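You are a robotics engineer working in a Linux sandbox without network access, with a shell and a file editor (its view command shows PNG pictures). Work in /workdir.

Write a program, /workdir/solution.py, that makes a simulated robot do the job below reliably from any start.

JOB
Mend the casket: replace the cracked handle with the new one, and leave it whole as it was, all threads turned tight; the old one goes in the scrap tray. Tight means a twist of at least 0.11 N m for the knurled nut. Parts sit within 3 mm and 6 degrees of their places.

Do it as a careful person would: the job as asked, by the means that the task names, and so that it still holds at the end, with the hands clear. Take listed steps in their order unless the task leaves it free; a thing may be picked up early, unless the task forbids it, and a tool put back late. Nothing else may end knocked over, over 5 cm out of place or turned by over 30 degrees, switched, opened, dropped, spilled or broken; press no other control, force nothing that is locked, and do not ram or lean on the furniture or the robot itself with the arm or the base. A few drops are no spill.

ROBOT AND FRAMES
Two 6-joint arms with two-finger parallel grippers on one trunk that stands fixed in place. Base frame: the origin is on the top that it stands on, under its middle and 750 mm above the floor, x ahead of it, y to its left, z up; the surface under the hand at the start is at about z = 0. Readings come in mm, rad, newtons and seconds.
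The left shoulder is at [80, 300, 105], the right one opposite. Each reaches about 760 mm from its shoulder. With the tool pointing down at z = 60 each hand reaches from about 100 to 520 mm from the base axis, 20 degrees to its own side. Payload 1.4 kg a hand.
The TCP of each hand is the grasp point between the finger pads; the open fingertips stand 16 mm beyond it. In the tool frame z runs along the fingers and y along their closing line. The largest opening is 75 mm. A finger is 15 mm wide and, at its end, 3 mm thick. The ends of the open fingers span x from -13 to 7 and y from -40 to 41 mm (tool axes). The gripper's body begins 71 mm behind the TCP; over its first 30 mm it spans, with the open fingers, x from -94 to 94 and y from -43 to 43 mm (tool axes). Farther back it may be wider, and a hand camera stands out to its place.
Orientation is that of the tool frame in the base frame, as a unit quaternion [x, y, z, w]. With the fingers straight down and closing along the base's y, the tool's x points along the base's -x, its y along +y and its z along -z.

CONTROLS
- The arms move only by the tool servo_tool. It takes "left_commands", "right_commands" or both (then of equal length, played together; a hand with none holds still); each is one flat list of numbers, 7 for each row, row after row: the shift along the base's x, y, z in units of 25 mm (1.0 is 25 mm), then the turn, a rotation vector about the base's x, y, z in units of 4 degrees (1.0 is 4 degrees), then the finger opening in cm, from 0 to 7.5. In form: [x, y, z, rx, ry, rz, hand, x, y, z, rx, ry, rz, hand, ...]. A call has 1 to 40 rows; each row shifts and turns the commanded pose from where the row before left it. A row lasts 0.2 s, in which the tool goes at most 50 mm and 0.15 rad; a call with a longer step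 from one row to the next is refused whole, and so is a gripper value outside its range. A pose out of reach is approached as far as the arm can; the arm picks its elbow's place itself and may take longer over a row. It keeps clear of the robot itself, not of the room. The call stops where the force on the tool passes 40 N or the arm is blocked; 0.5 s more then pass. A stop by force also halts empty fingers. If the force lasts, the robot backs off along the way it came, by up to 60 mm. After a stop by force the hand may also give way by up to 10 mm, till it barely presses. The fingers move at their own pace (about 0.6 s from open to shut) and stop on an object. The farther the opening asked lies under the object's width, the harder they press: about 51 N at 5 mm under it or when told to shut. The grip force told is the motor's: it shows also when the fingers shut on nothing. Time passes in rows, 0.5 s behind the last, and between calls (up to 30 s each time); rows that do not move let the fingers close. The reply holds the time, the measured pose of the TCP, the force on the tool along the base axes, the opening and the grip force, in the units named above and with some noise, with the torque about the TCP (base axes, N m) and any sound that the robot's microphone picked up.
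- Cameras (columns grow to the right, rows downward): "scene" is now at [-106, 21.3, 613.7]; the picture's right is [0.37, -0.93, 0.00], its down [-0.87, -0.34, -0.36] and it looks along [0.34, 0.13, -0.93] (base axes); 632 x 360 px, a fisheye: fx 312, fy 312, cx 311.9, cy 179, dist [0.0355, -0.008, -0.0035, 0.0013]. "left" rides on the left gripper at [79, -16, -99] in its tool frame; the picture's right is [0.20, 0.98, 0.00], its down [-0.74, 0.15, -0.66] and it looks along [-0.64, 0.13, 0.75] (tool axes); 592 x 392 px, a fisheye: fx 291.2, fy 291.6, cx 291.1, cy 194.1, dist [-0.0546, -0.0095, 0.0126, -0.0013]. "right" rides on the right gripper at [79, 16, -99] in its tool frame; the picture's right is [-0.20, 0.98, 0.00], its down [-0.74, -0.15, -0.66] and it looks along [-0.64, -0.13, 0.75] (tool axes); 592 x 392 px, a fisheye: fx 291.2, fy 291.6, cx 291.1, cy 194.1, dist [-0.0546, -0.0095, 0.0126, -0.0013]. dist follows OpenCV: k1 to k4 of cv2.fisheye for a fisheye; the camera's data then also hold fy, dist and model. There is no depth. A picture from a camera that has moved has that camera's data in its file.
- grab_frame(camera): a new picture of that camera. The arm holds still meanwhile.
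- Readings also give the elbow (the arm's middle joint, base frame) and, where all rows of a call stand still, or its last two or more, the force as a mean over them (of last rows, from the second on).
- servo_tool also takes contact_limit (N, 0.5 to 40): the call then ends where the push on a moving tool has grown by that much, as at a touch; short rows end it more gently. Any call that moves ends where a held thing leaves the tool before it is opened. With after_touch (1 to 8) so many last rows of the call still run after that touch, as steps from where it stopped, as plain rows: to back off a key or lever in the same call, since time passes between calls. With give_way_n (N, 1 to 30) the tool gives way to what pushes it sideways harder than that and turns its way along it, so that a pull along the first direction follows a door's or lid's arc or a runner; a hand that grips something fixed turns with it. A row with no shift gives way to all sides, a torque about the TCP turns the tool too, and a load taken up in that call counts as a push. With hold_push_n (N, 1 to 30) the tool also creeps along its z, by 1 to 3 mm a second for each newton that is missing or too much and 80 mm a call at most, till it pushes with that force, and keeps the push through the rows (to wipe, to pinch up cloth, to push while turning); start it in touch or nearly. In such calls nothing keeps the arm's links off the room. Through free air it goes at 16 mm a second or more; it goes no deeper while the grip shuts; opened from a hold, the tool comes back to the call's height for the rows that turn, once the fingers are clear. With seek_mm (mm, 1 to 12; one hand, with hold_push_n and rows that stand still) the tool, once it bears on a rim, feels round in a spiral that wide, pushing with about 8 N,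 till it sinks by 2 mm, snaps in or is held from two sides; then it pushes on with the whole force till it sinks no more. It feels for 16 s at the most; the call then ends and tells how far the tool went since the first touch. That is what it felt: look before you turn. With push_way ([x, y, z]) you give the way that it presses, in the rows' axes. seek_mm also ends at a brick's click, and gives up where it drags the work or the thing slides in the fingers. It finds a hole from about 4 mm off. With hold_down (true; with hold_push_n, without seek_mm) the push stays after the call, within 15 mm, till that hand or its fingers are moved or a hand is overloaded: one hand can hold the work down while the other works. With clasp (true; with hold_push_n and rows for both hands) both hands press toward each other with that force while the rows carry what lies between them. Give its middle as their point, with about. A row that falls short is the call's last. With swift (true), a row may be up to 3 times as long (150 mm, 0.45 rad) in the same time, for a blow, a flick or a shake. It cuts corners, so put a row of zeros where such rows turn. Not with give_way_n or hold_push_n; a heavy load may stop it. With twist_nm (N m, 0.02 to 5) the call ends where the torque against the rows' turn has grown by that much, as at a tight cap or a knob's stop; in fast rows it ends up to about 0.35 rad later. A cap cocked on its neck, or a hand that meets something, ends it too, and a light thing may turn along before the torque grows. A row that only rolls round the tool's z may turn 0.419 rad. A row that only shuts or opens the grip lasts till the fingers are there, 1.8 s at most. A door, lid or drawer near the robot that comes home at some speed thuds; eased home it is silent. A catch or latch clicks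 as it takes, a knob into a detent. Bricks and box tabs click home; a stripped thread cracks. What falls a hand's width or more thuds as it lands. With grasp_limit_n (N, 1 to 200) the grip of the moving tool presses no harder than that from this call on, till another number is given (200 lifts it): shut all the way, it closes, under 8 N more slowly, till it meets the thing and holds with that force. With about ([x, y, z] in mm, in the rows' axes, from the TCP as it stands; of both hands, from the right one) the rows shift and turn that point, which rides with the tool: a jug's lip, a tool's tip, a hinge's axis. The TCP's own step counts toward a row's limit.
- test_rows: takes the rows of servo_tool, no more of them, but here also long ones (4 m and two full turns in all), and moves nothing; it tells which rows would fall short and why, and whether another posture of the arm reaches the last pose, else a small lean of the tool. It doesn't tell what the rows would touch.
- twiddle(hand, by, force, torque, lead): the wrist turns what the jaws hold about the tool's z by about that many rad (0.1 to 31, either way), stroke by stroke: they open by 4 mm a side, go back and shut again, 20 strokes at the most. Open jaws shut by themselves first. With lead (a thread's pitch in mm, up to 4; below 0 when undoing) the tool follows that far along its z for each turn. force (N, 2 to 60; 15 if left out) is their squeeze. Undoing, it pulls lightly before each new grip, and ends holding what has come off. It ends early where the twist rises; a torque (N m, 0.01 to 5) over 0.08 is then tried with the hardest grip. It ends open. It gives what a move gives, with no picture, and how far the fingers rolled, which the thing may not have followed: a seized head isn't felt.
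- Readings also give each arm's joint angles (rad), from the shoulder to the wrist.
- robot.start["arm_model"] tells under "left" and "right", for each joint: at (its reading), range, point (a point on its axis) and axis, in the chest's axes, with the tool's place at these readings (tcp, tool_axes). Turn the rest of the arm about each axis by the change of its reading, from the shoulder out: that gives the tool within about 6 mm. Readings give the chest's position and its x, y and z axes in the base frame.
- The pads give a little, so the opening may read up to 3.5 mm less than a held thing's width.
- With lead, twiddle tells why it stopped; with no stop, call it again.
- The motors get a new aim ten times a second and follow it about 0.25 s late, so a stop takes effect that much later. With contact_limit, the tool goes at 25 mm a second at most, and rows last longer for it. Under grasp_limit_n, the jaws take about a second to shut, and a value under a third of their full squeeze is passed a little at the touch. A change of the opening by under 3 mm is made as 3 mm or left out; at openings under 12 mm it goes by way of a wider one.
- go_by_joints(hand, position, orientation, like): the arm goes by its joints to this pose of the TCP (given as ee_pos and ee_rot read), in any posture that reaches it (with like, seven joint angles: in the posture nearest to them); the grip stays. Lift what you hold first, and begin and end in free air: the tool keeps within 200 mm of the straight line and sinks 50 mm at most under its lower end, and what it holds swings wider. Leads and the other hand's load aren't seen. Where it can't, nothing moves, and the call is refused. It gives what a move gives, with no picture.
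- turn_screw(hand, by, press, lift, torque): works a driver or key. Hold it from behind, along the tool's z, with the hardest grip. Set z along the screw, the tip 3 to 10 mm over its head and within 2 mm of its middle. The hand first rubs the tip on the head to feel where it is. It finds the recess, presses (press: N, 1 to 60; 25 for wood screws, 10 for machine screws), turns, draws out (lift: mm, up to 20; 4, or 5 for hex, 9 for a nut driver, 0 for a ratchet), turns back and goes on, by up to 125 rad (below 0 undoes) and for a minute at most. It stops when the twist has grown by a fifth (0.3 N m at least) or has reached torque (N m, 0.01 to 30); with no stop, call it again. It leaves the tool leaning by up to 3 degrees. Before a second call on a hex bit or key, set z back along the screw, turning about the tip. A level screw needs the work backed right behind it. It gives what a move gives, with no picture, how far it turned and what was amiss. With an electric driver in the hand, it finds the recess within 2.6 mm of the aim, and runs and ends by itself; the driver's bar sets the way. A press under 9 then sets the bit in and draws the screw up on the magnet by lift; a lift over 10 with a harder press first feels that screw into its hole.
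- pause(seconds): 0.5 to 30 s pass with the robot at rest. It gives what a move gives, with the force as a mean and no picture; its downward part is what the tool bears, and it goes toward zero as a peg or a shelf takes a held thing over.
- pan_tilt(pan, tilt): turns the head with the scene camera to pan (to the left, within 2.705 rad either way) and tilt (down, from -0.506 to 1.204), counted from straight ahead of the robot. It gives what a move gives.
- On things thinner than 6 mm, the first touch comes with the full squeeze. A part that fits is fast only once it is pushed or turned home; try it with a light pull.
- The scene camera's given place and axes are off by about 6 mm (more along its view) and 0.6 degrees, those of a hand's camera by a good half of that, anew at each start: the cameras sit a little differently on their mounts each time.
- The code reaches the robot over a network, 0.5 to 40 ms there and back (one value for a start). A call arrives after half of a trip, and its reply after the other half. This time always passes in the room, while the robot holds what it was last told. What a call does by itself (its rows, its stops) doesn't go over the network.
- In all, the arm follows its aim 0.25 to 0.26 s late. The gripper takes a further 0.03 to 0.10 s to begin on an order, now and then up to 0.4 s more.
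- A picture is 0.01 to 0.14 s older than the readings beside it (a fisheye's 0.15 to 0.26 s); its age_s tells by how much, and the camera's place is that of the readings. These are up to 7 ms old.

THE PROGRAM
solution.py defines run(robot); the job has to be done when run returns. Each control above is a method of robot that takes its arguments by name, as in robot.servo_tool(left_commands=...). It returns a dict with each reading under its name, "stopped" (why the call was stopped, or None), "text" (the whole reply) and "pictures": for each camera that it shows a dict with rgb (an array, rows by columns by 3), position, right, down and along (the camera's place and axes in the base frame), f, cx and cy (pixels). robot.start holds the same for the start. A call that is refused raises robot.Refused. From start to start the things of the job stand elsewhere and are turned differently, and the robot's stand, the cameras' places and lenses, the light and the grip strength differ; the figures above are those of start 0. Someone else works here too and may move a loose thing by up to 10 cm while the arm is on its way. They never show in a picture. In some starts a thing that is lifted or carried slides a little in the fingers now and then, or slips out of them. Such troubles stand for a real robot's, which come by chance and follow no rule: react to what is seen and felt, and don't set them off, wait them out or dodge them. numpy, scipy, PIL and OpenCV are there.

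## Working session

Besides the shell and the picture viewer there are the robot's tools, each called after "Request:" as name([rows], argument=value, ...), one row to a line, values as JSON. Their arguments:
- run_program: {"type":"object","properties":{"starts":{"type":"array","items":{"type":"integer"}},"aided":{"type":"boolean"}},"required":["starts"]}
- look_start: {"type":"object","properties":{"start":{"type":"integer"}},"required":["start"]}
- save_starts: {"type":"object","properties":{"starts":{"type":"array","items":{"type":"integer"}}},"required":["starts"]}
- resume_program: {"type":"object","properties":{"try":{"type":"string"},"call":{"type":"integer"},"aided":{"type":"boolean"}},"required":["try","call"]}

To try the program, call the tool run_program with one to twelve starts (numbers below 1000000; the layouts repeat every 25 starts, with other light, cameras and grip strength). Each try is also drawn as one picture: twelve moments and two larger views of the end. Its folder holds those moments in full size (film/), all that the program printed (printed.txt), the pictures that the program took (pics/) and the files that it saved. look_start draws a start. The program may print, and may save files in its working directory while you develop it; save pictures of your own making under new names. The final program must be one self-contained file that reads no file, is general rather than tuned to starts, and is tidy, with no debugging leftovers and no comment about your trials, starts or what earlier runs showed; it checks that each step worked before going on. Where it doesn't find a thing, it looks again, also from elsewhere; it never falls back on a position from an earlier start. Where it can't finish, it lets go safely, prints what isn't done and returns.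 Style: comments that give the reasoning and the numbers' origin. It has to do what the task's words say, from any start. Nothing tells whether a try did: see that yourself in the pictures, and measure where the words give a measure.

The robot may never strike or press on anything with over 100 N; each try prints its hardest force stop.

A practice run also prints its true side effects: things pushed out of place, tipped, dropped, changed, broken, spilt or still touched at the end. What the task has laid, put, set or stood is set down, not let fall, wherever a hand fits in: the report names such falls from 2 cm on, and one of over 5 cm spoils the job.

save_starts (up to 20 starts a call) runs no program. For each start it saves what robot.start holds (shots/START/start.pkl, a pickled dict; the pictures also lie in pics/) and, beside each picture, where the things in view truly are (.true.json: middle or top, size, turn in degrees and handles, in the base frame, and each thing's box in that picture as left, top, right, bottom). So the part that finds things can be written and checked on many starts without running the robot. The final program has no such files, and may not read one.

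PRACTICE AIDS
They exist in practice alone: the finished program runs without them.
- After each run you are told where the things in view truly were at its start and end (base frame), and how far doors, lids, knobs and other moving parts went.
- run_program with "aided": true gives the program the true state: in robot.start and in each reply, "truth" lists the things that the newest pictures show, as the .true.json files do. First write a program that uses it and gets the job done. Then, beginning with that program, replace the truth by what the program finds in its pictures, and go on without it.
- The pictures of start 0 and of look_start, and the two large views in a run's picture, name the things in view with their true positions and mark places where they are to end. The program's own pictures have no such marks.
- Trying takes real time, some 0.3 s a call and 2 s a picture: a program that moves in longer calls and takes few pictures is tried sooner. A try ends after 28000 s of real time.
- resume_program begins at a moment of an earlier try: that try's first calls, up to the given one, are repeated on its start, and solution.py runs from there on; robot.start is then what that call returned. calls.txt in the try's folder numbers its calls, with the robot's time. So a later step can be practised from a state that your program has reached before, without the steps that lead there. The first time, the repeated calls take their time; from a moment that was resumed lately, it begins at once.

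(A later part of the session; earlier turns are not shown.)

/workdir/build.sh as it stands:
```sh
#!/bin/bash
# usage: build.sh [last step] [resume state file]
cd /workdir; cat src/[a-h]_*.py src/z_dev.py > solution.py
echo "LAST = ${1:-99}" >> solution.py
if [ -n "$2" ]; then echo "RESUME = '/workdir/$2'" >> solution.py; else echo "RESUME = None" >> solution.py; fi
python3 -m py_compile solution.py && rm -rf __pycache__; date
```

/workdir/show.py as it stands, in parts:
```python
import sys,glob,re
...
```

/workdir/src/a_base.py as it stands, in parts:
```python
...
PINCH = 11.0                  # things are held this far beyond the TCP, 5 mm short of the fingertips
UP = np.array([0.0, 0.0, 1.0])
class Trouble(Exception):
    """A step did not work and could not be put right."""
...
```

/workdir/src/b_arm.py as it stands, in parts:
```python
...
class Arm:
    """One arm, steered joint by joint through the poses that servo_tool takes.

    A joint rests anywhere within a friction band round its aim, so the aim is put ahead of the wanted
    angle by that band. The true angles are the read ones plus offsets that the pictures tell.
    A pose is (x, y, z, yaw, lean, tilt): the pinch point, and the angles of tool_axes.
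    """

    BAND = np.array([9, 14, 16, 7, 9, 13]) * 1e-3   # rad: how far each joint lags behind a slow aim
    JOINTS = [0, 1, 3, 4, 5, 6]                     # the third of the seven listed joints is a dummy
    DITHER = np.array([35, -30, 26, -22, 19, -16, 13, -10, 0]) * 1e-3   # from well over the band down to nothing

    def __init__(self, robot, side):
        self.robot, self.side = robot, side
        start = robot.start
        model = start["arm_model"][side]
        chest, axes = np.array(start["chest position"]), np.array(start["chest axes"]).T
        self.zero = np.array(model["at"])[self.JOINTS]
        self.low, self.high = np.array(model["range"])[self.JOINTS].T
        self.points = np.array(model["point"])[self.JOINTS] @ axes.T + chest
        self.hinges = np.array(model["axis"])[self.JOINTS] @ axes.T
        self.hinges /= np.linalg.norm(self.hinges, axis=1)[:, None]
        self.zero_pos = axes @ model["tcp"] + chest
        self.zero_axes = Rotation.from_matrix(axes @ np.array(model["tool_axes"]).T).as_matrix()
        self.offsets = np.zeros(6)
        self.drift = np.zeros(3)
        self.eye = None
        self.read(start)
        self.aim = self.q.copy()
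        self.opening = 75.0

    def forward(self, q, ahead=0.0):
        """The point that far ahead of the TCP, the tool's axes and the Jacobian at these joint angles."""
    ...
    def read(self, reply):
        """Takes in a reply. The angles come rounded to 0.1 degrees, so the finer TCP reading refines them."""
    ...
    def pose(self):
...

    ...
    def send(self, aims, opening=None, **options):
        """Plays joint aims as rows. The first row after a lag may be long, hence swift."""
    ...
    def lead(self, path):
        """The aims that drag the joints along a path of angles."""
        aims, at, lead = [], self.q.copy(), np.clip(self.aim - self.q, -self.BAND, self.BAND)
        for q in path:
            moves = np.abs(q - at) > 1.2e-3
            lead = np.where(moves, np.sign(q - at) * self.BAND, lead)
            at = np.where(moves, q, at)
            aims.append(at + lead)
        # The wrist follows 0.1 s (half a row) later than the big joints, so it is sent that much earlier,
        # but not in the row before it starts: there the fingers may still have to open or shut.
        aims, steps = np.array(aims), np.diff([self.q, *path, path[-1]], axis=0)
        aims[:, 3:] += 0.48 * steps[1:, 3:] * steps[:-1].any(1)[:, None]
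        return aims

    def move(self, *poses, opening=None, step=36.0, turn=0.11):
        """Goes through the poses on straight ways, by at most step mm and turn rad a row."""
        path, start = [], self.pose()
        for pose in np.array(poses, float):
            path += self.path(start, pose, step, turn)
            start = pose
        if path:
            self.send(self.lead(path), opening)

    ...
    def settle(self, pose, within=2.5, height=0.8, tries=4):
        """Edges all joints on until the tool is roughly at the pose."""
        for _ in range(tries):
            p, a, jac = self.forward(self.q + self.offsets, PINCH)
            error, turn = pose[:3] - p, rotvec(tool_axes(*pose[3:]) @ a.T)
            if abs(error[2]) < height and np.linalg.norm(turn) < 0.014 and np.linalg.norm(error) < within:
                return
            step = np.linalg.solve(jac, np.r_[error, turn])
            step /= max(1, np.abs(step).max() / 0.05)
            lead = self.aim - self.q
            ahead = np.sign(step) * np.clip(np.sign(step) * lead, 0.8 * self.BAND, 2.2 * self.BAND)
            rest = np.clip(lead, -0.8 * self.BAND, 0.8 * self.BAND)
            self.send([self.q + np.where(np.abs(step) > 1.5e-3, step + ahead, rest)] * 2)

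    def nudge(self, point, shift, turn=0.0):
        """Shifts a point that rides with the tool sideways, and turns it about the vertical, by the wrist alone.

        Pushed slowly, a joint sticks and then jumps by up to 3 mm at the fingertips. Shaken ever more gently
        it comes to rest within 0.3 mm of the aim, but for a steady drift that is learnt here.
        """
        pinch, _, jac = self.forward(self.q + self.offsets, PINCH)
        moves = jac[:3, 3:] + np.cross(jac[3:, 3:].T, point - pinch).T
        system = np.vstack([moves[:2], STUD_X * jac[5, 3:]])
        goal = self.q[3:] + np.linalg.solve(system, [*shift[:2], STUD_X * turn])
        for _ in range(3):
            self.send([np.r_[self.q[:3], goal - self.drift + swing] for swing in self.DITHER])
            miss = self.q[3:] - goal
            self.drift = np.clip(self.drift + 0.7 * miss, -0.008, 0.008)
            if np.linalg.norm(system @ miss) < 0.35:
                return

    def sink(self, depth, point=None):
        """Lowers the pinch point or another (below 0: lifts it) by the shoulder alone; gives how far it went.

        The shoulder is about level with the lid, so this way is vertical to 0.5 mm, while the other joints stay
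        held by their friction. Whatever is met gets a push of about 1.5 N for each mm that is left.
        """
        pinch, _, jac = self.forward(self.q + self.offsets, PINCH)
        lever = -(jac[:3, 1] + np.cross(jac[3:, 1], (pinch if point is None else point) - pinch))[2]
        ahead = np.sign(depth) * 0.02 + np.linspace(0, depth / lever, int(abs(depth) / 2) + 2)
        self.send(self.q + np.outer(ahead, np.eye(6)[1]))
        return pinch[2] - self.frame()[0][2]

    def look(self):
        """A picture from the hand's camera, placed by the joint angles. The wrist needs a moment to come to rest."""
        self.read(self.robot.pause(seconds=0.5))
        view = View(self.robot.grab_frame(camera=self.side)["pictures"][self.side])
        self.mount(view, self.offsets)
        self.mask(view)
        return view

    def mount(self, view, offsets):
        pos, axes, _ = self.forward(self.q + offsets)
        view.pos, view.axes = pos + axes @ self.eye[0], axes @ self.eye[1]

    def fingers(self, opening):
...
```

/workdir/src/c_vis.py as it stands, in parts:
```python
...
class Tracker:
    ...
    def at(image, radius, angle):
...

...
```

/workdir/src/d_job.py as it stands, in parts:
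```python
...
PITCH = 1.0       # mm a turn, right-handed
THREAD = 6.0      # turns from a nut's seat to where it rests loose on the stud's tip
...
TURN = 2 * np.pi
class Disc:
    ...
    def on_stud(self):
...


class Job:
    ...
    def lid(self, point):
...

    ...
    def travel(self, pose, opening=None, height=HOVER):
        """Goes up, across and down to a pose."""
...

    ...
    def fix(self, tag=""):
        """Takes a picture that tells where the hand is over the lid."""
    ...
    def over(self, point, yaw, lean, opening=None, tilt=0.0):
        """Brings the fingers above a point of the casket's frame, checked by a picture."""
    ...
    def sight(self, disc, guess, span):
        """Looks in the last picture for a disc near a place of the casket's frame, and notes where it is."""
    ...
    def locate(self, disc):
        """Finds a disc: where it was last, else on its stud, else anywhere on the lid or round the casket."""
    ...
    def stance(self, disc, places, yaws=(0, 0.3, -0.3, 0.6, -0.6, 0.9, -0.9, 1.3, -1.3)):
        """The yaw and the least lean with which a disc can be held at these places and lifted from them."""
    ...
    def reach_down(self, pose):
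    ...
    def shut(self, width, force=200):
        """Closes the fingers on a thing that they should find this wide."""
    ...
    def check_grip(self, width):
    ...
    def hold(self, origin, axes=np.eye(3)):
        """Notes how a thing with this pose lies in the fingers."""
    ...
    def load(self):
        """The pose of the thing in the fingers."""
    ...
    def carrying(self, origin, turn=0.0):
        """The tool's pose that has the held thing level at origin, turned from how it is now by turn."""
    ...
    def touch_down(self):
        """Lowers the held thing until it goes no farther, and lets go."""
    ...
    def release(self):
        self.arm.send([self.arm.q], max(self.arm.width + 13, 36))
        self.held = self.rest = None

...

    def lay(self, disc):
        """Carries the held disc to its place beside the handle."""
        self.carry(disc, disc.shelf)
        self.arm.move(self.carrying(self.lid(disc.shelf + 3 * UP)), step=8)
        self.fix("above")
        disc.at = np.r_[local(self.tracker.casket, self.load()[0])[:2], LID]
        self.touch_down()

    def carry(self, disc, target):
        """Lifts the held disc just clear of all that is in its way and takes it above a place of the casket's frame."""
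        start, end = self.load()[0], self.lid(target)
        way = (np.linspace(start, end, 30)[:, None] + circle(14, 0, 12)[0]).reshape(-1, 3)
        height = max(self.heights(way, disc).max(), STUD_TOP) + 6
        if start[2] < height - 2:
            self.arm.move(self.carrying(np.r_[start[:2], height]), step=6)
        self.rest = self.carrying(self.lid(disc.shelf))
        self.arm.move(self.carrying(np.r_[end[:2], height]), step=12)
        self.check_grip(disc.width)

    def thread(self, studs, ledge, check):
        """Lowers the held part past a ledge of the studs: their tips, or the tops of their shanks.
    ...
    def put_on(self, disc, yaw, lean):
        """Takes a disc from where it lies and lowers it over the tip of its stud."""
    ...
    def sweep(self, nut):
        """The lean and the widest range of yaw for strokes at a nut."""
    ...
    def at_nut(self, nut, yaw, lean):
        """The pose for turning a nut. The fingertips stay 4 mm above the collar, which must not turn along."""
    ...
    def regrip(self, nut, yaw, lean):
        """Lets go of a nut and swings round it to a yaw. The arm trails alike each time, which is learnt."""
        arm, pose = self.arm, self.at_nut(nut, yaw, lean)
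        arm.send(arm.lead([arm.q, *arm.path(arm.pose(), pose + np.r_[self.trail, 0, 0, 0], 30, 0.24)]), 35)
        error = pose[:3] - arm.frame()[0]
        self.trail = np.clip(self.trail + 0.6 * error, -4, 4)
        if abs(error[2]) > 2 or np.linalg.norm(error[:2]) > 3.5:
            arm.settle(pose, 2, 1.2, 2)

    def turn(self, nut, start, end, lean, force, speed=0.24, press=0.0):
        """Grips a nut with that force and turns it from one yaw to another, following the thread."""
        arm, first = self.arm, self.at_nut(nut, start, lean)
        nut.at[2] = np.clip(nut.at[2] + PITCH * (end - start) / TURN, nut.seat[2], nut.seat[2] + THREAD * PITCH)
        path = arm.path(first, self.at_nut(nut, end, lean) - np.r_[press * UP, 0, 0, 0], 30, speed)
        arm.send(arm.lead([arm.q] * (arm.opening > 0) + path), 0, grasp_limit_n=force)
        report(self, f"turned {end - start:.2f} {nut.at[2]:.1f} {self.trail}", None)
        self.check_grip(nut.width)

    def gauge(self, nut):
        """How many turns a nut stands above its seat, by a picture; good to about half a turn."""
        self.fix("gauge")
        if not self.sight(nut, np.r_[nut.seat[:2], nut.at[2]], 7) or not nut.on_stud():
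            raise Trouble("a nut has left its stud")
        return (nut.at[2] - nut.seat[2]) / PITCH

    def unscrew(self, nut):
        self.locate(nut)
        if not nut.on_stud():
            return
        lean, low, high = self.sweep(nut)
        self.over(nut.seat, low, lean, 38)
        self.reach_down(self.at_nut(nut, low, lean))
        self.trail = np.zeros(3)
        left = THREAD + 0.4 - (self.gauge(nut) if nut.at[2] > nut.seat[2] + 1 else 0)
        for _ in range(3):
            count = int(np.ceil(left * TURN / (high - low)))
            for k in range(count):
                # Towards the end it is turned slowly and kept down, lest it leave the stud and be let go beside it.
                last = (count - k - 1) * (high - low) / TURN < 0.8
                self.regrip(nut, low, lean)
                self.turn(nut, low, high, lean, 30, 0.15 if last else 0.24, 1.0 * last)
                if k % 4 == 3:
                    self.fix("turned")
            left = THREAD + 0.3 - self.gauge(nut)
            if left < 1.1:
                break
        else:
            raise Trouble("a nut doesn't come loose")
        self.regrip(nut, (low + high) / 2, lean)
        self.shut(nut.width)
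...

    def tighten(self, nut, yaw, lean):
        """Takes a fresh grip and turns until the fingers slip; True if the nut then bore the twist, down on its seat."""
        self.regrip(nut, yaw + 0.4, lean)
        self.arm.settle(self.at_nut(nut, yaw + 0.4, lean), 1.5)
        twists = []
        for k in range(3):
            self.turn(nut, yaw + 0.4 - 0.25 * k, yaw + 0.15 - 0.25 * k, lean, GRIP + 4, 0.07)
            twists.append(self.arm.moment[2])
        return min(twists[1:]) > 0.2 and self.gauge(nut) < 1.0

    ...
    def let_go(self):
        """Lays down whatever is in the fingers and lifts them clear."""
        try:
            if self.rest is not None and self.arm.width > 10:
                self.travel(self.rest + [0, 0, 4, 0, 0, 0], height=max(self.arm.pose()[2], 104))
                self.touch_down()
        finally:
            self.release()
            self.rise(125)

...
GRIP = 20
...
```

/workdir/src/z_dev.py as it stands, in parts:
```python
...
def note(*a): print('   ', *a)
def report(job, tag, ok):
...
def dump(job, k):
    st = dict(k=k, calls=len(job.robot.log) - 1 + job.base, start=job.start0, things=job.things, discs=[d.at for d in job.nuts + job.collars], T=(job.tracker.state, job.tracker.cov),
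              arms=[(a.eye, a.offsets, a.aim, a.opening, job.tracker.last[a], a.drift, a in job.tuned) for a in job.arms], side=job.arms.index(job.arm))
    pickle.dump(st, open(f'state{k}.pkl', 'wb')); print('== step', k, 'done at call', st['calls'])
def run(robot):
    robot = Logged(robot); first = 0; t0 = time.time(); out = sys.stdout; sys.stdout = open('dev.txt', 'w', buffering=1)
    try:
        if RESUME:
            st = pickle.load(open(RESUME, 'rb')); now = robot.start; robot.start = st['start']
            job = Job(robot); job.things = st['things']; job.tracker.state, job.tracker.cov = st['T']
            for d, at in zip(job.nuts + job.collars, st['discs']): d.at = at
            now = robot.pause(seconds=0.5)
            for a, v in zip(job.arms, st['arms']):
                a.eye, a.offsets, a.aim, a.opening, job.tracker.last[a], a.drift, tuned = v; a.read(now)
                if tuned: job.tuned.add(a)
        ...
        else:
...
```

```bash
cd /workdir; python3 - <<'E'
s=open('src/b_arm.py').read()
s=s.replace("""    BAND = np.array([9, 14, 16, 7, 9, 13]) * 1e-3   # rad: how far each joint lags behind a slow aim
""","""    BAND = np.array([6, 18, 17, 12, 12, 16]) * 1e-3   # rad: how far each joint typically lags behind a slow aim
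""")
s=s.replace("""        self.drift = np.zeros(3)
""","""        self.band = np.array([-self.BAND, self.BAND])   # going down and up; they change with the posture
        self.drift = np.zeros(3)
""")
s=s.replace("np.clip(self.aim - self.q, -self.BAND, self.BAND)","np.clip(self.aim - self.q, *self.band)")
s=s.replace("lead = np.where(moves, np.sign(q - at) * self.BAND, lead)","lead = np.where(moves, np.where(q < at, *self.band), lead)")
s=s.replace('''    def move(self, *poses''','''    def follow(self, path, opening=None):
        """Goes along a path in free air, and learns from how the joints end how wide their bands are here."""
        way = path[-1] - [self.q, *path][max(len(path) - 3, 0)]
        way[5] = 0   # the roll is still creeping when a call ends
        self.send(self.lead(path), opening)
        for band, sign in zip(self.band, (-1, 1)):
            lag = sign * np.clip(sign * (self.aim - self.q), 0.003, 0.04)
            band += 0.5 * (lag - band) * (sign * way > 0.012)

    def move(self, *poses''')
s=s.replace("""        if path:
            self.send(self.lead(path), opening)""","""        if path:
            self.follow(path, opening)""")
s=s.replace("""            lead = self.aim - self.q
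            ahead = np.sign(step) * np.clip(np.sign(step) * lead, 0.8 * self.BAND, 2.2 * self.BAND)
            rest = np.clip(lead, -0.8 * self.BAND, 0.8 * self.BAND)
            self.send([self.q + np.where(np.abs(step) > 1.5e-3, step + ahead, rest)] * 2)
""","""            lead, band = self.aim - self.q, np.where(step < 0, *self.band)
            ahead = band * np.clip(lead / band, 0.9, 2.0)   # a joint that has stuck is pushed harder
            self.send([self.q + np.where(np.abs(step) > 1.5e-3, step + ahead, np.clip(lead, *0.7 * self.band))] * 2)
""")
s=s.replace("self.send([np.r_[self.q[:3], goal - self.drift + swing] for swing in self.DITHER])","self.send([np.r_[self.slack()[:3], goal - self.drift + swing] for swing in self.DITHER])")
s=s.replace('''    def nudge(self''','''    def slack(self):
        """The aims at which no joint is about to move."""
        return self.q + self.band.mean(0)

    def nudge(self''')
a=s.index("        The shoulder is about level"); b=s.index("    def look(self")
s=s[:a]+'''        The shoulder is about level with the lid, so this way is vertical to 0.5 mm, while the other joints stay
        held by their friction. At 80 N m a radian, whatever is met gets a push of 4 to 7 N.
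        """
        pinch, _, jac = self.forward(self.q + self.offsets, PINCH)
        lever = -(jac[:3, 1] + np.cross(jac[3:, 1], (pinch if point is None else point) - pinch))[2]
        sign, start = np.sign(depth), self.q[1]
        band = abs(self.band[int(depth > 0), 1])
        most = 1.3 * band + 0.012   # a joint at rest sticks a third harder
        aims = np.tile(self.slack(), (int(abs(depth) / 2) + 2, 1))
        aims[:, 1] = start + sign * band + np.linspace(0, depth / lever, len(aims))
        self.send(aims)
        for _ in range(5):
            lag = sign * (self.aim[1] - self.q[1])
            note("sink", round(depth, 1), round((self.q[1] - start) * lever, 1), "lag", round(lag * 1e3), "band", round(band * 1e3))
            if sign * (depth - (self.q[1] - start) * lever) < 0.8 or lag > most - 0.002:
                break
            aims[-1, 1] = self.q[1] + sign * min(lag + 0.007, most)
            self.send(aims[-1:])
        return (self.q[1] - start) * lever

'''+s[b:]
open('src/b_arm.py','w').write(s)

s=open('src/d_job.py').read()
s=s.replace("self.arm.send([self.arm.q], max(self.arm.width + 13, 36))","self.arm.send([self.arm.slack()], max(self.arm.width + 13, 36))")
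s=s.replace('''    def lay(self, disc):
        """Carries the held disc to its place beside the handle."""
        self.carry(disc, disc.shelf)
''','''    def lay(self, disc, turn=0.0):
        """Carries the held disc to its place beside the handle."""
        self.carry(disc, disc.shelf, turn)
''')
s=s.replace("def carry(self, disc, target):","def carry(self, disc, target, turn=0.0):")
s=s.replace("""        self.rest = self.carrying(self.lid(disc.shelf))
        self.arm.move(self.carrying(np.r_[end[:2], height]), step=12)""","""        self.rest = self.carrying(self.lid(disc.shelf), turn)
        self.arm.move(self.carrying(np.r_[end[:2], height], turn), step=12)""")
s=s.replace("""        arm.send(arm.lead([arm.q, *arm.path(arm.pose(), pose + np.r_[self.trail, 0, 0, 0], 30, 0.24)]), 35)
""","""        arm.follow([arm.q, *arm.path(arm.pose(), pose + np.r_[self.trail, 0, 0, 0], 30, 0.24)], 35)
        self.held = None
""")
s=s.replace("self.trail = np.clip(self.trail + 0.6 * error, -4, 4)","self.trail = np.clip(self.trail + 0.4 * error, -3, 3)")
a=s.index("    def turn(self"); b=s.index("    def tighten(self")
s=s[:a]+'''    def turn(self, nut, start, end, lean, force, speed=0.24, press=0.0):
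        """Grips a nut with that force and turns it from one yaw to another, following the thread."""
        arm = self.arm
        first = np.r_[self.lid(nut.seat)[:2], arm.pose()[2], start, lean, 0]
        rise = np.clip(nut.at[2] + PITCH * (end - start) / TURN - nut.seat[2], 0, THREAD * PITCH) + nut.seat[2] - nut.at[2]
        path = arm.path(first, first + [0, 0, rise - press, end - start, 0, 0], 30, speed)
        arm.send(arm.lead([arm.q] * (arm.opening > 0) + path), 0, grasp_limit_n=force)
        nut.at[2] += rise
        report(self, f"turned {end - start:.2f} {nut.at[2]:.1f} z{first[2]:.1f} {self.trail}", None)
        self.check_grip(nut.width)

    def turn_gently(self, nut, start, end, lean):
        """A stroke at the top of the thread, slow and with a light push. True if the nut has left the stud even so."""
        if self.held is None:
            self.shut(nut.width, 30)
            self.fix("gripped")
            self.hold(self.lid(nut.at))
        self.turn(nut, start, end, lean, 30, 0.15, 1.5)
        self.fix("gently")
        return self.load()[0][2] > nut.at[2] + 1.5

    def gauge(self, nut):
        """How many turns a nut stands above its seat, by a picture; good to about half a turn."""
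        self.fix("gauge")
        if not self.sight(nut, np.r_[nut.seat[:2], nut.at[2]], 7) or not nut.on_stud():
            raise Trouble("a nut has left its stud")
        return (nut.at[2] - nut.seat[2]) / PITCH

    def unscrew(self, nut):
        self.locate(nut)
        if not nut.on_stud():
            return
        lean, low, high = self.sweep(nut)
        self.over(nut.seat, low, lean, 38)
        self.reach_down(self.at_nut(nut, low, lean))
        self.trail = np.zeros(3)
        done = self.gauge(nut)
        done = done if done > 1 else 0
        nut.at = nut.seat + done * PITCH * UP
        # The thread is to end in the middle of the last stroke, so that a loose nut is never let go.
        left = max((THREAD - done) * TURN - (high - low) / 2, 0)
        for k in range(int(np.ceil(left / (high - low)))):
            angle = min(left, high - low)
            self.regrip(nut, low, lean)
            self.turn(nut, low, low + angle, lean, 30)
            left -= angle
            if k % 4 == 3:
                self.fix("turned")
        self.regrip(nut, low, lean)
        if not self.turn_gently(nut, low, high, lean):
            self.arm.sink(-3)   # a short pull tells whether it is off the thread
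            self.fix("pulled")
            if self.load()[0][2] < nut.at[2] + 1.2:
                nut.at[2] -= 1
                raise Trouble("a nut is still on its thread")
        self.lay(nut, (low - high) / 2)

    def screw_on(self, nut):
        self.locate(nut)
        lean, low, high = self.sweep(nut)
        self.trail = np.zeros(3)
        if nut.on_stud():
            self.over(nut.seat, high, lean, 38)
            self.reach_down(self.at_nut(nut, high, lean))
            left = self.gauge(nut)
        else:
            yaw, tip = self.stance(nut, [nut.at, nut.seat])
            self.put_on(nut, yaw, tip)
            self.release()
            left = THREAD
        # The fingers slip round the nut at 0.011 N m for each N of grip: a limit that keeps the thread whole.
        # Turning free, the reading stays under 0.1 N m, so close to the seat it is watched step by step.
        for k in range(int((THREAD + 2.5) * TURN / (high - low))):
            self.regrip(nut, high, lean)
            yaw, firm = max(high - max(left - 0.7, 0) * TURN, low), False
            if left > THREAD - 1:
                if self.turn_gently(nut, high, low, lean):
                    self.lay(nut, (high - low) / 2)
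                    raise Trouble("a nut doesn't catch its thread")
            elif yaw < high:
                self.turn(nut, high, yaw, lean, GRIP)
            while yaw > low + 0.1 and not firm:
                self.turn(nut, yaw, max(yaw - 0.4, low), lean, GRIP, 0.15)
                yaw, firm = max(yaw - 0.4, low), self.arm.moment[2] > 0.17
            left -= (high - yaw) / TURN
            if k % 4 == 3:
                self.fix("turned")
            if firm and self.tighten(nut, (low + high) / 2, lean):
                self.release()
                return
        raise Trouble("a nut doesn't get tight")

'''+s[b:]
s=s.replace("""            if self.rest is not None and self.arm.width > 10:
                self.travel(self.rest + [0, 0, 4, 0, 0, 0], height=max(self.arm.pose()[2], 104))
                self.touch_down()
""","""            if self.arm.opening == 0 and self.arm.width > 10:
                if self.rest is not None:
                    self.travel(self.rest + [0, 0, 4, 0, 0, 0], height=max(self.arm.pose()[2], 104))
                self.touch_down()
""")
open('src/d_job.py','w').write(s)
s=open('src/z_dev.py').read()
s=s.replace("a.drift, a in job.tuned)","a.drift, a.band, a in job.tuned)").replace("a.drift, tuned = v","a.drift, a.band, tuned = v")
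open('src/z_dev.py','w').write(s)
E
./build.sh
```

```text
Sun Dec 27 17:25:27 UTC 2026
```

Request:
run_program(starts=[0,3,9,41], aided=true)

```text
start 0: the program ran to its end; ended at 1141 s after 752 calls; force stops 0; side effects: none; picture: runs/016_start0/film.png
truly, at the start (base frame, mm): green casket middle [201.0, 122.0, 42.0], turned -92.0 degrees; new handle middle [387.0, 112.0, 18.0], turned 56.0 degrees; knurled nut middle [205.0, 202.0, 81.0], turned -92.0 degrees; knurled nut middle [199.0, 42.0, 81.0], turned -92.0 degrees; cracked handle middle [202.0, 122.0, 79.0], turned -92.0 degrees; scrap tray top [245.0, 367.0, 4.0], turned -90.0 degrees; red box bag middle [395.0, -380.0, 56.0], turned -90.0 degrees; corner guard middle [352.0, -188.0, 21.0], turned 180.0 degrees; leather rosette middle [417.0, -155.0, 27.0], turned -90.0 degrees; corner guard middle [292.0, -188.0, 21.0], turned 180.0 degrees; peg board middle [357.0, -155.0, 15.0], turned -90.0 degrees; scrap tray middle [245.0, 367.0, 13.0], turned -90.0 degrees; corner guard middle [352.0, -122.0, 21.0], turned 90.0 degrees; corner guard middle [292.0, -122.0, 21.0], turned 90.0 degrees; beeswax stick middle [370.0, 520.0, 28.0], turned -82.0 degrees; leaflet middle [639.0, -380.0, 133.0], turned -90.0 degrees
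truly, at the end (base frame, mm): green casket middle [202.0, 120.0, 42.0], turned -92.0 degrees; new handle middle [203.0, 120.0, 79.0], turned -92.0 degrees; handle collar middle [205.0, 201.0, 71.0], turned -94.0 degrees; handle collar middle [200.0, 40.0, 71.0], turned -94.0 degrees; knurled nut middle [206.0, 200.0, 81.0], turned -142.0 degrees; knurled nut middle [201.0, 40.0, 81.0], turned -136.0 degrees; cracked handle middle [240.0, 367.0, 22.0], turned -1.0 degrees; scrap tray top [245.0, 367.0, 4.0], turned -90.0 degrees; red box bag middle [395.0, -380.0, 56.0], turned -90.0 degrees; scrap tray middle [245.0, 367.0, 13.0], turned -90.0 degrees; black spindle nut middle [290.0, 510.0, 8.0], turned -90.0 degrees; beeswax stick middle [370.0, 520.0, 28.0], turned -82.0 degrees; felt buff middle [310.0, 590.0, 9.0], turned -90.0 degrees; corner guard middle [292.0, -188.0, 21.0], turned 180.0 degrees; orange guide nut middle [390.0, 595.0, 8.0], turned -90.0 degrees; corner guard middle [352.0, -188.0, 21.0], turned 180.0 degrees
Trouble: a nut doesn't get tight
== step 11 done at call 752
real 856 cpu 34 calls 753

start 3: the program ran to its end; ended at 395 s after 251 calls; force stops 0; side effects: none; picture: runs/016_start3/film.png
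truly, at the start (base frame, mm): green casket middle [164.0, 38.0, 42.0], turned -115.0 degrees; new handle middle [381.0, 48.0, 18.0], turned 144.0 degrees; knurled nut middle [199.0, 110.0, 81.0], turned -115.0 degrees; knurled nut middle [132.0, -35.0, 81.0], turned -115.0 degrees; cracked handle middle [166.0, 37.0, 79.0], turned -115.0 degrees; scrap tray top [245.0, 267.0, 4.0], turned -90.0 degrees; leather rosette middle [417.0, -255.0, 27.0], turned -90.0 degrees; corner guard middle [352.0, -288.0, 21.0], turned 180.0 degrees; peg board middle [357.0, -255.0, 15.0], turned -90.0 degrees; corner guard middle [352.0, -222.0, 21.0], turned 90.0 degrees; corner guard middle [292.0, -288.0, 21.0], turned 180.0 degrees; beeswax stick middle [370.0, 420.0, 28.0], turned -82.0 degrees; corner guard middle [292.0, -222.0, 21.0], turned 90.0 degrees; scrap tray middle [245.0, 267.0, 13.0], turned -90.0 degrees; black spindle nut middle [290.0, 410.0, 8.0], turned -90.0 degrees; red box bag middle [395.0, -480.0, 56.0], turned -90.0 degrees
truly, at the end (base frame, mm): green casket middle [164.0, 40.0, 42.0], turned -114.0 degrees; new handle middle [381.0, 48.0, 18.0], turned 144.0 degrees; handle collar middle [221.0, 70.0, 66.0], turned -117.0 degrees; handle collar middle [180.0, -22.0, 66.0], turned -116.0 degrees; knurled nut middle [152.0, 104.0, 69.0], turned -113.0 degrees; knurled nut middle [112.0, 10.0, 69.0], turned -115.0 degrees; cracked handle middle [244.0, 246.0, 22.0], turned 1.0 degrees; scrap tray top [244.0, 260.0, 4.0], turned -89.0 degrees; red box bag middle [395.0, -480.0, 56.0], turned -90.0 degrees; corner guard middle [292.0, -288.0, 21.0], turned 180.0 degrees; corner guard middle [352.0, -288.0, 21.0], turned 180.0 degrees; peg board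 middle [357.0, -255.0, 15.0], turned -90.0 degrees; corner guard middle [292.0, -222.0, 21.0], turned 90.0 degrees; scrap tray middle [244.0, 260.0, 13.0], turned -89.0 degrees; corner guard middle [352.0, -222.0, 21.0], turned 90.0 degrees; leather rosette middle [417.0, -255.0, 27.0], turned -90.0 degrees
Trouble: the tray keeps moving
Trouble: the fingers are 0 mm apart, not 18
Trouble: the fingers are 0 mm apart, not 18
FAILED 5 scrapping the cracked handle
FAILED 5 scrapping the cracked handle
real 329 cpu 12 calls 252

start 9: the program ran to its end; ended at 456 s after 290 calls; force stops 0; side effects: none; picture: runs/016_start9/film.png
truly, at the start (base frame, mm): green casket middle [357.0, 20.0, 42.0], turned -91.0 degrees; new handle middle [169.0, 99.0, 18.0], turned 137.0 degrees; handle collar middle [360.0, 100.0, 71.0], turned -91.0 degrees; handle collar middle [357.0, -60.0, 71.0], turned -91.0 degrees; knurled nut middle [360.0, 100.0, 81.0], turned -91.0 degrees; knurled nut middle [357.0, -60.0, 81.0], turned -91.0 degrees; cracked handle middle [359.0, 20.0, 79.0], turned -91.0 degrees; scrap tray top [245.0, 317.0, 4.0], turned -90.0 degrees; corner guard middle [352.0, -238.0, 21.0], turned 180.0 degrees; leather rosette middle [417.0, -205.0, 27.0], turned -90.0 degrees; red box bag middle [395.0, -430.0, 56.0], turned -90.0 degrees; peg board middle [357.0, -205.0, 15.0], turned -90.0 degrees; corner guard middle [292.0, -238.0, 21.0], turned 180.0 degrees; corner guard middle [352.0, -172.0, 21.0], turned 90.0 degrees; scrap tray middle [245.0, 317.0, 13.0], turned -90.0 degrees; corner guard middle [292.0, -172.0, 21.0], turned 90.0 degrees
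truly, at the end (base frame, mm): green casket middle [354.0, 22.0, 42.0], turned -93.0 degrees; new handle middle [169.0, 99.0, 18.0], turned 137.0 degrees; handle collar middle [399.0, 72.0, 66.0], turned -93.0 degrees; handle collar middle [392.0, -30.0, 66.0], turned -93.0 degrees; knurled nut middle [321.0, 74.0, 69.0], turned -95.0 degrees; knurled nut middle [313.0, -26.0, 69.0], turned -101.0 degrees; red box bag middle [395.0, -430.0, 56.0], turned -90.0 degrees; leaflet middle [572.0, 108.0, 133.0], turned -85.0 degrees; corner guard middle [352.0, -172.0, 21.0], turned 90.0 degrees; corner guard middle [292.0, -238.0, 21.0], turned 180.0 degrees; corner guard middle [352.0, -238.0, 21.0], turned 180.0 degrees; corner guard middle [292.0, -172.0, 21.0], turned 90.0 degrees; leather rosette middle [417.0, -205.0, 27.0], turned -90.0 degrees; peg board middle [357.0, -205.0, 15.0], turned -90.0 degrees; scrap tray middle [245.0, 317.0, 13.0], turned -90.0 degrees; leaflet middle [639.0, -430.0, 133.0], turned -90.0 degrees
Trouble: the casket is not where it was
Trouble: the casket is not where it was
Trouble: the left arm was stopped: out of reach
Trouble in letting go: the left arm was stopped: out of reach
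Trouble: the fingers are 0 mm apart, not 18
Trouble: the fingers are 0 mm apart, not 18
FAILED 5 scrapping the cracked handle
FAILED 5 scrapping the cracked handle
real 370 cpu 18 calls 291

start 41: the program ran to its end; ended at 320 s after 173 calls; force stops 0; side effects: none; picture: runs/016_start41/film.png
truly, at the start (base frame, mm): green casket middle [373.0, 259.0, 42.0], turned -106.0 degrees; new handle middle [208.0, 19.0, 18.0], turned 19.0 degrees; handle collar middle [396.0, 336.0, 71.0], turned -106.0 degrees; handle collar middle [352.0, 182.0, 71.0], turned -106.0 degrees; knurled nut middle [396.0, 336.0, 81.0], turned -106.0 degrees; knurled nut middle [352.0, 182.0, 81.0], turned -106.0 degrees; cracked handle middle [374.0, 259.0, 79.0], turned -106.0 degrees; scrap tray top [200.0, 207.0, 4.0], turned -169.0 degrees; red box bag middle [395.0, -330.0, 56.0], turned -90.0 degrees; corner guard middle [352.0, -138.0, 21.0], turned 180.0 degrees; leaflet middle [592.0, 202.0, 133.0], turned -92.0 degrees; corner guard middle [292.0, -138.0, 21.0], turned 180.0 degrees; leather rosette middle [417.0, -105.0, 27.0], turned -90.0 degrees; peg board middle [357.0, -105.0, 15.0], turned -90.0 degrees; leaflet middle [639.0, -330.0, 133.0], turned -90.0 degrees; scrap tray middle [200.0, 207.0, 13.0], turned -169.0 degrees
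truly, at the end (base frame, mm): green casket middle [373.0, 260.0, 42.0], turned -106.0 degrees; new handle middle [208.0, 19.0, 18.0], turned 19.0 degrees; handle collar middle [396.0, 337.0, 71.0], turned -106.0 degrees; handle collar middle [352.0, 184.0, 71.0], turned -106.0 degrees; knurled nut middle [354.0, 320.0, 69.0], turned -130.0 degrees; knurled nut middle [326.0, 224.0, 69.0], turned -146.0 degrees; cracked handle middle [375.0, 260.0, 80.0], turned -106.0 degrees; scrap tray top [200.0, 207.0, 4.0], turned -169.0 degrees; red box bag middle [395.0, -330.0, 56.0], turned -90.0 degrees; scrap tray middle [200.0, 207.0, 13.0], turned -169.0 degrees; leaflet middle [592.0, 202.0, 133.0], turned -92.0 degrees; corner guard middle [352.0, -72.0, 21.0], turned 90.0 degrees; corner guard middle [292.0, -72.0, 21.0], turned 90.0 degrees; corner guard middle [292.0, -138.0, 21.0], turned 180.0 degrees; corner guard middle [352.0, -138.0, 21.0], turned 180.0 degrees; leather rosette middle [417.0, -105.0, 27.0], turned -90.0 degrees
Trouble: the casket is not where it was
Trouble: a nut has left its stud
Trouble: a collar is nowhere to be seen
Trouble: a collar is nowhere to be seen
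Trouble: a collar is nowhere to be seen
FAILED 3 taking off a collar
FAILED 3 taking off a collar
real 256 cpu 11 calls 174
```

```bash
cd /workdir; python3 show.py 016_start0 6 8 'error|ledge|sink|touch|in hand|held|==|Troub|handle left' | cut -c1-130 | head -150
```

```text
 in hand [-28.51 -0.19 22.64] [0.7 0.14 0.03] 0.97
 in hand [-28.04 -0.26 22.09] [0.72 0.46 -0.06] 0.88
 in hand [-28.05 -0.25 22.16] [0.74 0.36 -0.07] 0.87
 error [-1.68 -1.08 -2.02] 0.21 [88.54 89.49] drift [0. 0. 0.]
 sink 1.5 4.0 lag 4 band 15
 in hand [-28.03 -0.31 22.06] [0.78 0.42 -0.06] 0.87
 error [-0.95 -1.13 1.54] 0.03 [85.91 85.02] drift [3.33 5.94 -2.75]
 sink -2.0 -2.7 lag 21 band 25
 in hand [-28.05 -0.3 22.08] [1.01 0.41 -0.07] 0.86
 error [-0.47 0.12 -1.17] -0.14 [87.39 88.95] drift [1.55 4.73 -3.06]
 in hand [-28.05 -0.25 22.21] [0.83 0.36 -0.09] 0.9
 error [0.33 -0.76 -1.22] -0.16 [87.42 89.01] drift [2.43 4.44 -6.62]
 in hand [-28.03 -0.27 22.11] [0.82 0.44 -0.1 ] 0.87
 error [0.31 0.57 -1.43] -0.43 [87.36 89.51] drift [2.2 4.21 1.34]
 in hand [-28.05 -0.32 22.09] [1.01 0.44 -0.08] 0.88
 error [-0.31 0.85 -1.64] 0.6 [87.51 89.77] drift [3.82 3.72 -5.75]
 sink 8.9 9.6 lag 11 band 15
 in hand [-28.11 -0.18 22.13] [0.66 0.44 -0.14] 0.84
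 ledge 84.0 attempt 0 [80.12 1.06 78.66 -79.76 -0.08 72.55]
 in hand [-28.08 -0.18 22.1 ] [0.59 0.48 -0.16] 0.78
 error [0.49 0.51 -1.53] 0.59 [74.85 74.2 ] drift [1.52 0.96 -0.04]
 in hand [-28.06 -0.21 22.06] [0.67 0.47 -0.15] 0.8
 error [-0.02 0.48 -1.71] 0.47 [75.31 74.12] drift [1.86 2.01 -0.11]
 in hand [-28.02 -0.21 22.12] [0.67 0.42 -0.13] 0.78
 error [0.18 0.22 -1.88] 0.09 [75.56 74.21] drift [5.88 3.61 -1. ]
 sink 9.1 7.9 lag 23 band 15
 sink 9.1 9.8 lag 17 band 15
 in hand [-29.39 -0.05 21.13] [0.43 -2.37 -0.17] 0.8
 ledge 70.0 attempt 0 [80.19 0.83 63.7 -79.8 0.94 61.99]
 sink 3 1.5 lag 23 band 15
 sink 3 2.4 lag 25 band 15
 touch 2.4 [-1.6 4.1 4.6]
 sink 3 0.9 lag 26 band 15
 sink 3 1.7 lag 28 band 15
 sink 3 1.7 lag 32 band 15
 touch 1.7 [-1.3 3.8 4.5]
 sink 3 1.1 lag 25 band 15
 sink 3 1.7 lag 28 band 15
 sink 3 1.7 lag 31 band 15
 touch 1.7 [-2.8 2.9 5.5]
 sink 3 1.0 lag 26 band 15
 sink 3 1.4 lag 29 band 15
 sink 3 1.5 lag 31 band 15
 touch 1.5 [-1.8 4. 4.5]
 sink 3 0.1 lag 30 band 15
 touch 0.1 [-2.2 3.8 3. ]
294 t460 handle left (537 64 2 4) [30.6 0.2 113.8] w 36.0 F [-0.6 -0.1 -3.1] Mz 0.08 c201,122,42 -91.0 0 new[0 -2 80]-91/0
== step 6 done at call 294
 held [-1.1 -0.23 6.29]
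 in hand [-0.25 0.02 -0. ] 0.54
 error [-0.74 -0.67 1.06] 0.0 [84.94] drift [5.88 3.61 -1. ]
 in hand [-0.2 0.17 -0. ] 0.53
 error [-0.43 1.14 1.06] 0.0 [84.94] drift [-1.18 2.78 0.5 ]
 in hand [-0.25 0.02 -0. ] 0.52
 error [-0.64 0.42 0.79] 0.0 [85.21] drift [-1.6 3.27 0.62]
 in hand [-0.24 0.02 -0. ] 0.52
 error [0.09 -0.06 0.74] 0.0 [85.26] drift [-0.05 3.59 -1.01]
 sink 4.8 5.0 lag 12 band 13
 in hand [-0.39 0.03 -0.02] 0.52
 ledge 84.0 attempt 0 [80.3 0.42 80.44]
 in hand [-0.02 0.24 0. ] 0.5
 error [0.39 -0.27 -0.85] 0.0 [72.85] drift [-0.05 3.59 -1.01]
 in hand [0.09 0.26 0. ] 0.51
 error [0.08 0.24 -0.95] 0.0 [72.95] drift [1.73 3.7 0.85]
 sink 6.4 6.1 lag 15 band 13
 in hand [-0.32 0.24 -0.01] 0.46
 ledge 70.0 attempt 0 [80.1 0.61 69.38]
 sink -2.6 -2.4 lag 21 band 20
 in hand [-0.26 0.24 -0.01] 0.51
 error [0.21 0.18 0.51] 0.0 [71.49] drift [1.73 3.7 0.85]
 sink 5.0 4.0 lag 19 band 13
 sink 5.0 3.9 lag 27 band 13
 sink 5.0 4.8 lag 23 band 13
 in hand [-0.48 0.25 -0.03] 0.47
 ledge 70.0 attempt 1 [80.07 0.67 69.48]
 sink -2.5 -2.0 lag 23 band 20
 in hand [-0.4 0.3 -0.02] 0.53
 error [0.26 0.15 0.75] 0.0 [71.25] drift [1.73 3.7 0.85]
 sink 4.7 3.4 lag 22 band 13
 sink 4.7 3.7 lag 26 band 13
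 sink 4.7 4.2 lag 26 band 13
 in hand [-0.66 0.31 -0.05] 0.47
 ledge 70.0 attempt 2 [80.07 0.68 69.44]
 sink -2.6 -2.6 lag 20 band 20
 in hand [-0.48 0.2 -0.03] 0.53
 error [-0.15 0.9 0.45] 0.0 [71.55] drift [1.73 3.7 0.85]
 in hand [-0.42 -0.05 -0.02] 0.51
 error [-1.35 1. 0.36] 0.0 [71.64] drift [-5.67 2.79 -2.83]
 in hand [-0.61 0.05 -0.04] 0.51
 error [-0.01 0.38 -0.17] 0.0 [72.17] drift [-5.84 2.78 -1.75]
 sink 5.7 3.5 lag 27 band 13
 sink 5.7 4.2 lag 24 band 13
 sink 5.7 5.0 lag 24 band 13
 in hand [-0.84 0.27 -0.07] 0.46
 ledge 70.0 attempt 3 [80.35 0.42 69.5 ]
 sink -2.5 -2.1 lag 22 band 20
 in hand [-0.73 0.07 -0.06] 0.52
 error [-0.74 -0.09 0.89] 0.0 [71.11] drift [-5.84 2.78 -1.75]
 in hand [-0.79 0.08 -0.06] 0.49
 error [-0.42 -0.33 0.66] 0.0 [71.34] drift [-6.11 3.78 -2. ]
 in hand [-0.79 0.19 -0.06] 0.48
 error [-0.02 0.23 0.68] 0.0 [71.32] drift [-6.38 4. -0.83]
 sink 4.8 2.3 lag 29 band 13
 in hand [-0.84 0.4 -0.08] 0.4
 ledge 70.0 attempt 4 [79.54 0.84 69.46]
 sink -2.5 -2.6 lag 20 band 20
 in hand [-0.69 0.04 -0.05] 0.48
 error [0.04 0.08 0.41] 0.0 [71.59] drift [-6.38 4. -0.83]
 sink 5.1 4.0 lag 20 band 13
 sink 5.1 4.3 lag 25 band 13
 in hand [-0.95 0.21 -0.1 ] 0.4
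 ledge 70.0 attempt 5 [79.46 0.82 69.43]
 sink -2.6 -2.1 lag 23 band 20
 in hand [-0.78 0.01 -0.07] 0.5
 error [0.86 0.08 0.75] 0.0 [71.25] drift [-6.38 4. -0.83]
 in hand [-0.71 -0.04 -0.07] 0.55
 error [0.1 -0.09 0.57] 0.0 [71.43] drift [-0.03 3.4 -1.98]
 sink 4.9 4.3 lag 17 band 13
 in hand [-1.06 0.24 -0.12] 0.41
 ledge 70.0 attempt 6 [79.92 0.46 67.57]
 sink 3 2.6 lag 16 band 13
 touch 2.6 [-1. 3. 4.1]
 sink 3 1.8 lag 20 band 13
 sink 3 2.3 lag 24 band 13
 touch 2.3 [-2.4 2.5 7. ]
 sink 3 0.6 lag 28 band 13
 touch 0.6 [-1.7 2.4 4. ]
== step 7 done at call 401
 held [0.62 -0.01 5.46]
 in hand [-0.07 -0.04 -0. ] 0.59
 error [1.56 -1.5 0.49] 0.0 [85.51] drift [-0.03 3.4 -1.98]
 in hand [0.1 -0.02 -0. ] 0.55
 error [-0.5 0.53 0.98] 0.0 [85.02] drift [-0.51 3.55 -0.87]
 in hand [0.04 -0.06 -0. ] 0.57
 error [-0.13 -0.13 0.67] 0.0 [85.33] drift [0.49 3.5 0.27]
 sink 4.8 5.4 lag 14 band 16
 in hand [-0.12 -0.02 -0. ] 0.62
 ledge 84.0 attempt 0 [-79.63 0.11 80.05]
 in hand [-0.04 0.03 -0. ] 0.58
 error [0.7 -0.16 -1.02] 0.0 [73.02] drift [0.49 3.5 0.27]
 in hand [-0.01 -0.13 -0. ] 0.58
 error [0.09 -0.92 -1.22] 0.0 [73.22] drift [1.44 3.73 -3.31]
 in hand [0.1 -0.07 -0. ] 0.58
 error [-0.16 -0.06 -1.15] 0.0 [73.15] drift [2.19 4.35 -3.42]
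 sink 6.6 5.5 lag 20 band 16
 sink 6.6 6.1 lag 25 band 16
 in hand [-0.06 -0.03 -0. ] 0.45
 ledge 70.0 attempt 0 [-79.34 0.17 67.42]
 sink 3 1.0 lag 23 band 16
 sink 3 1.4 lag 29 band 16
```

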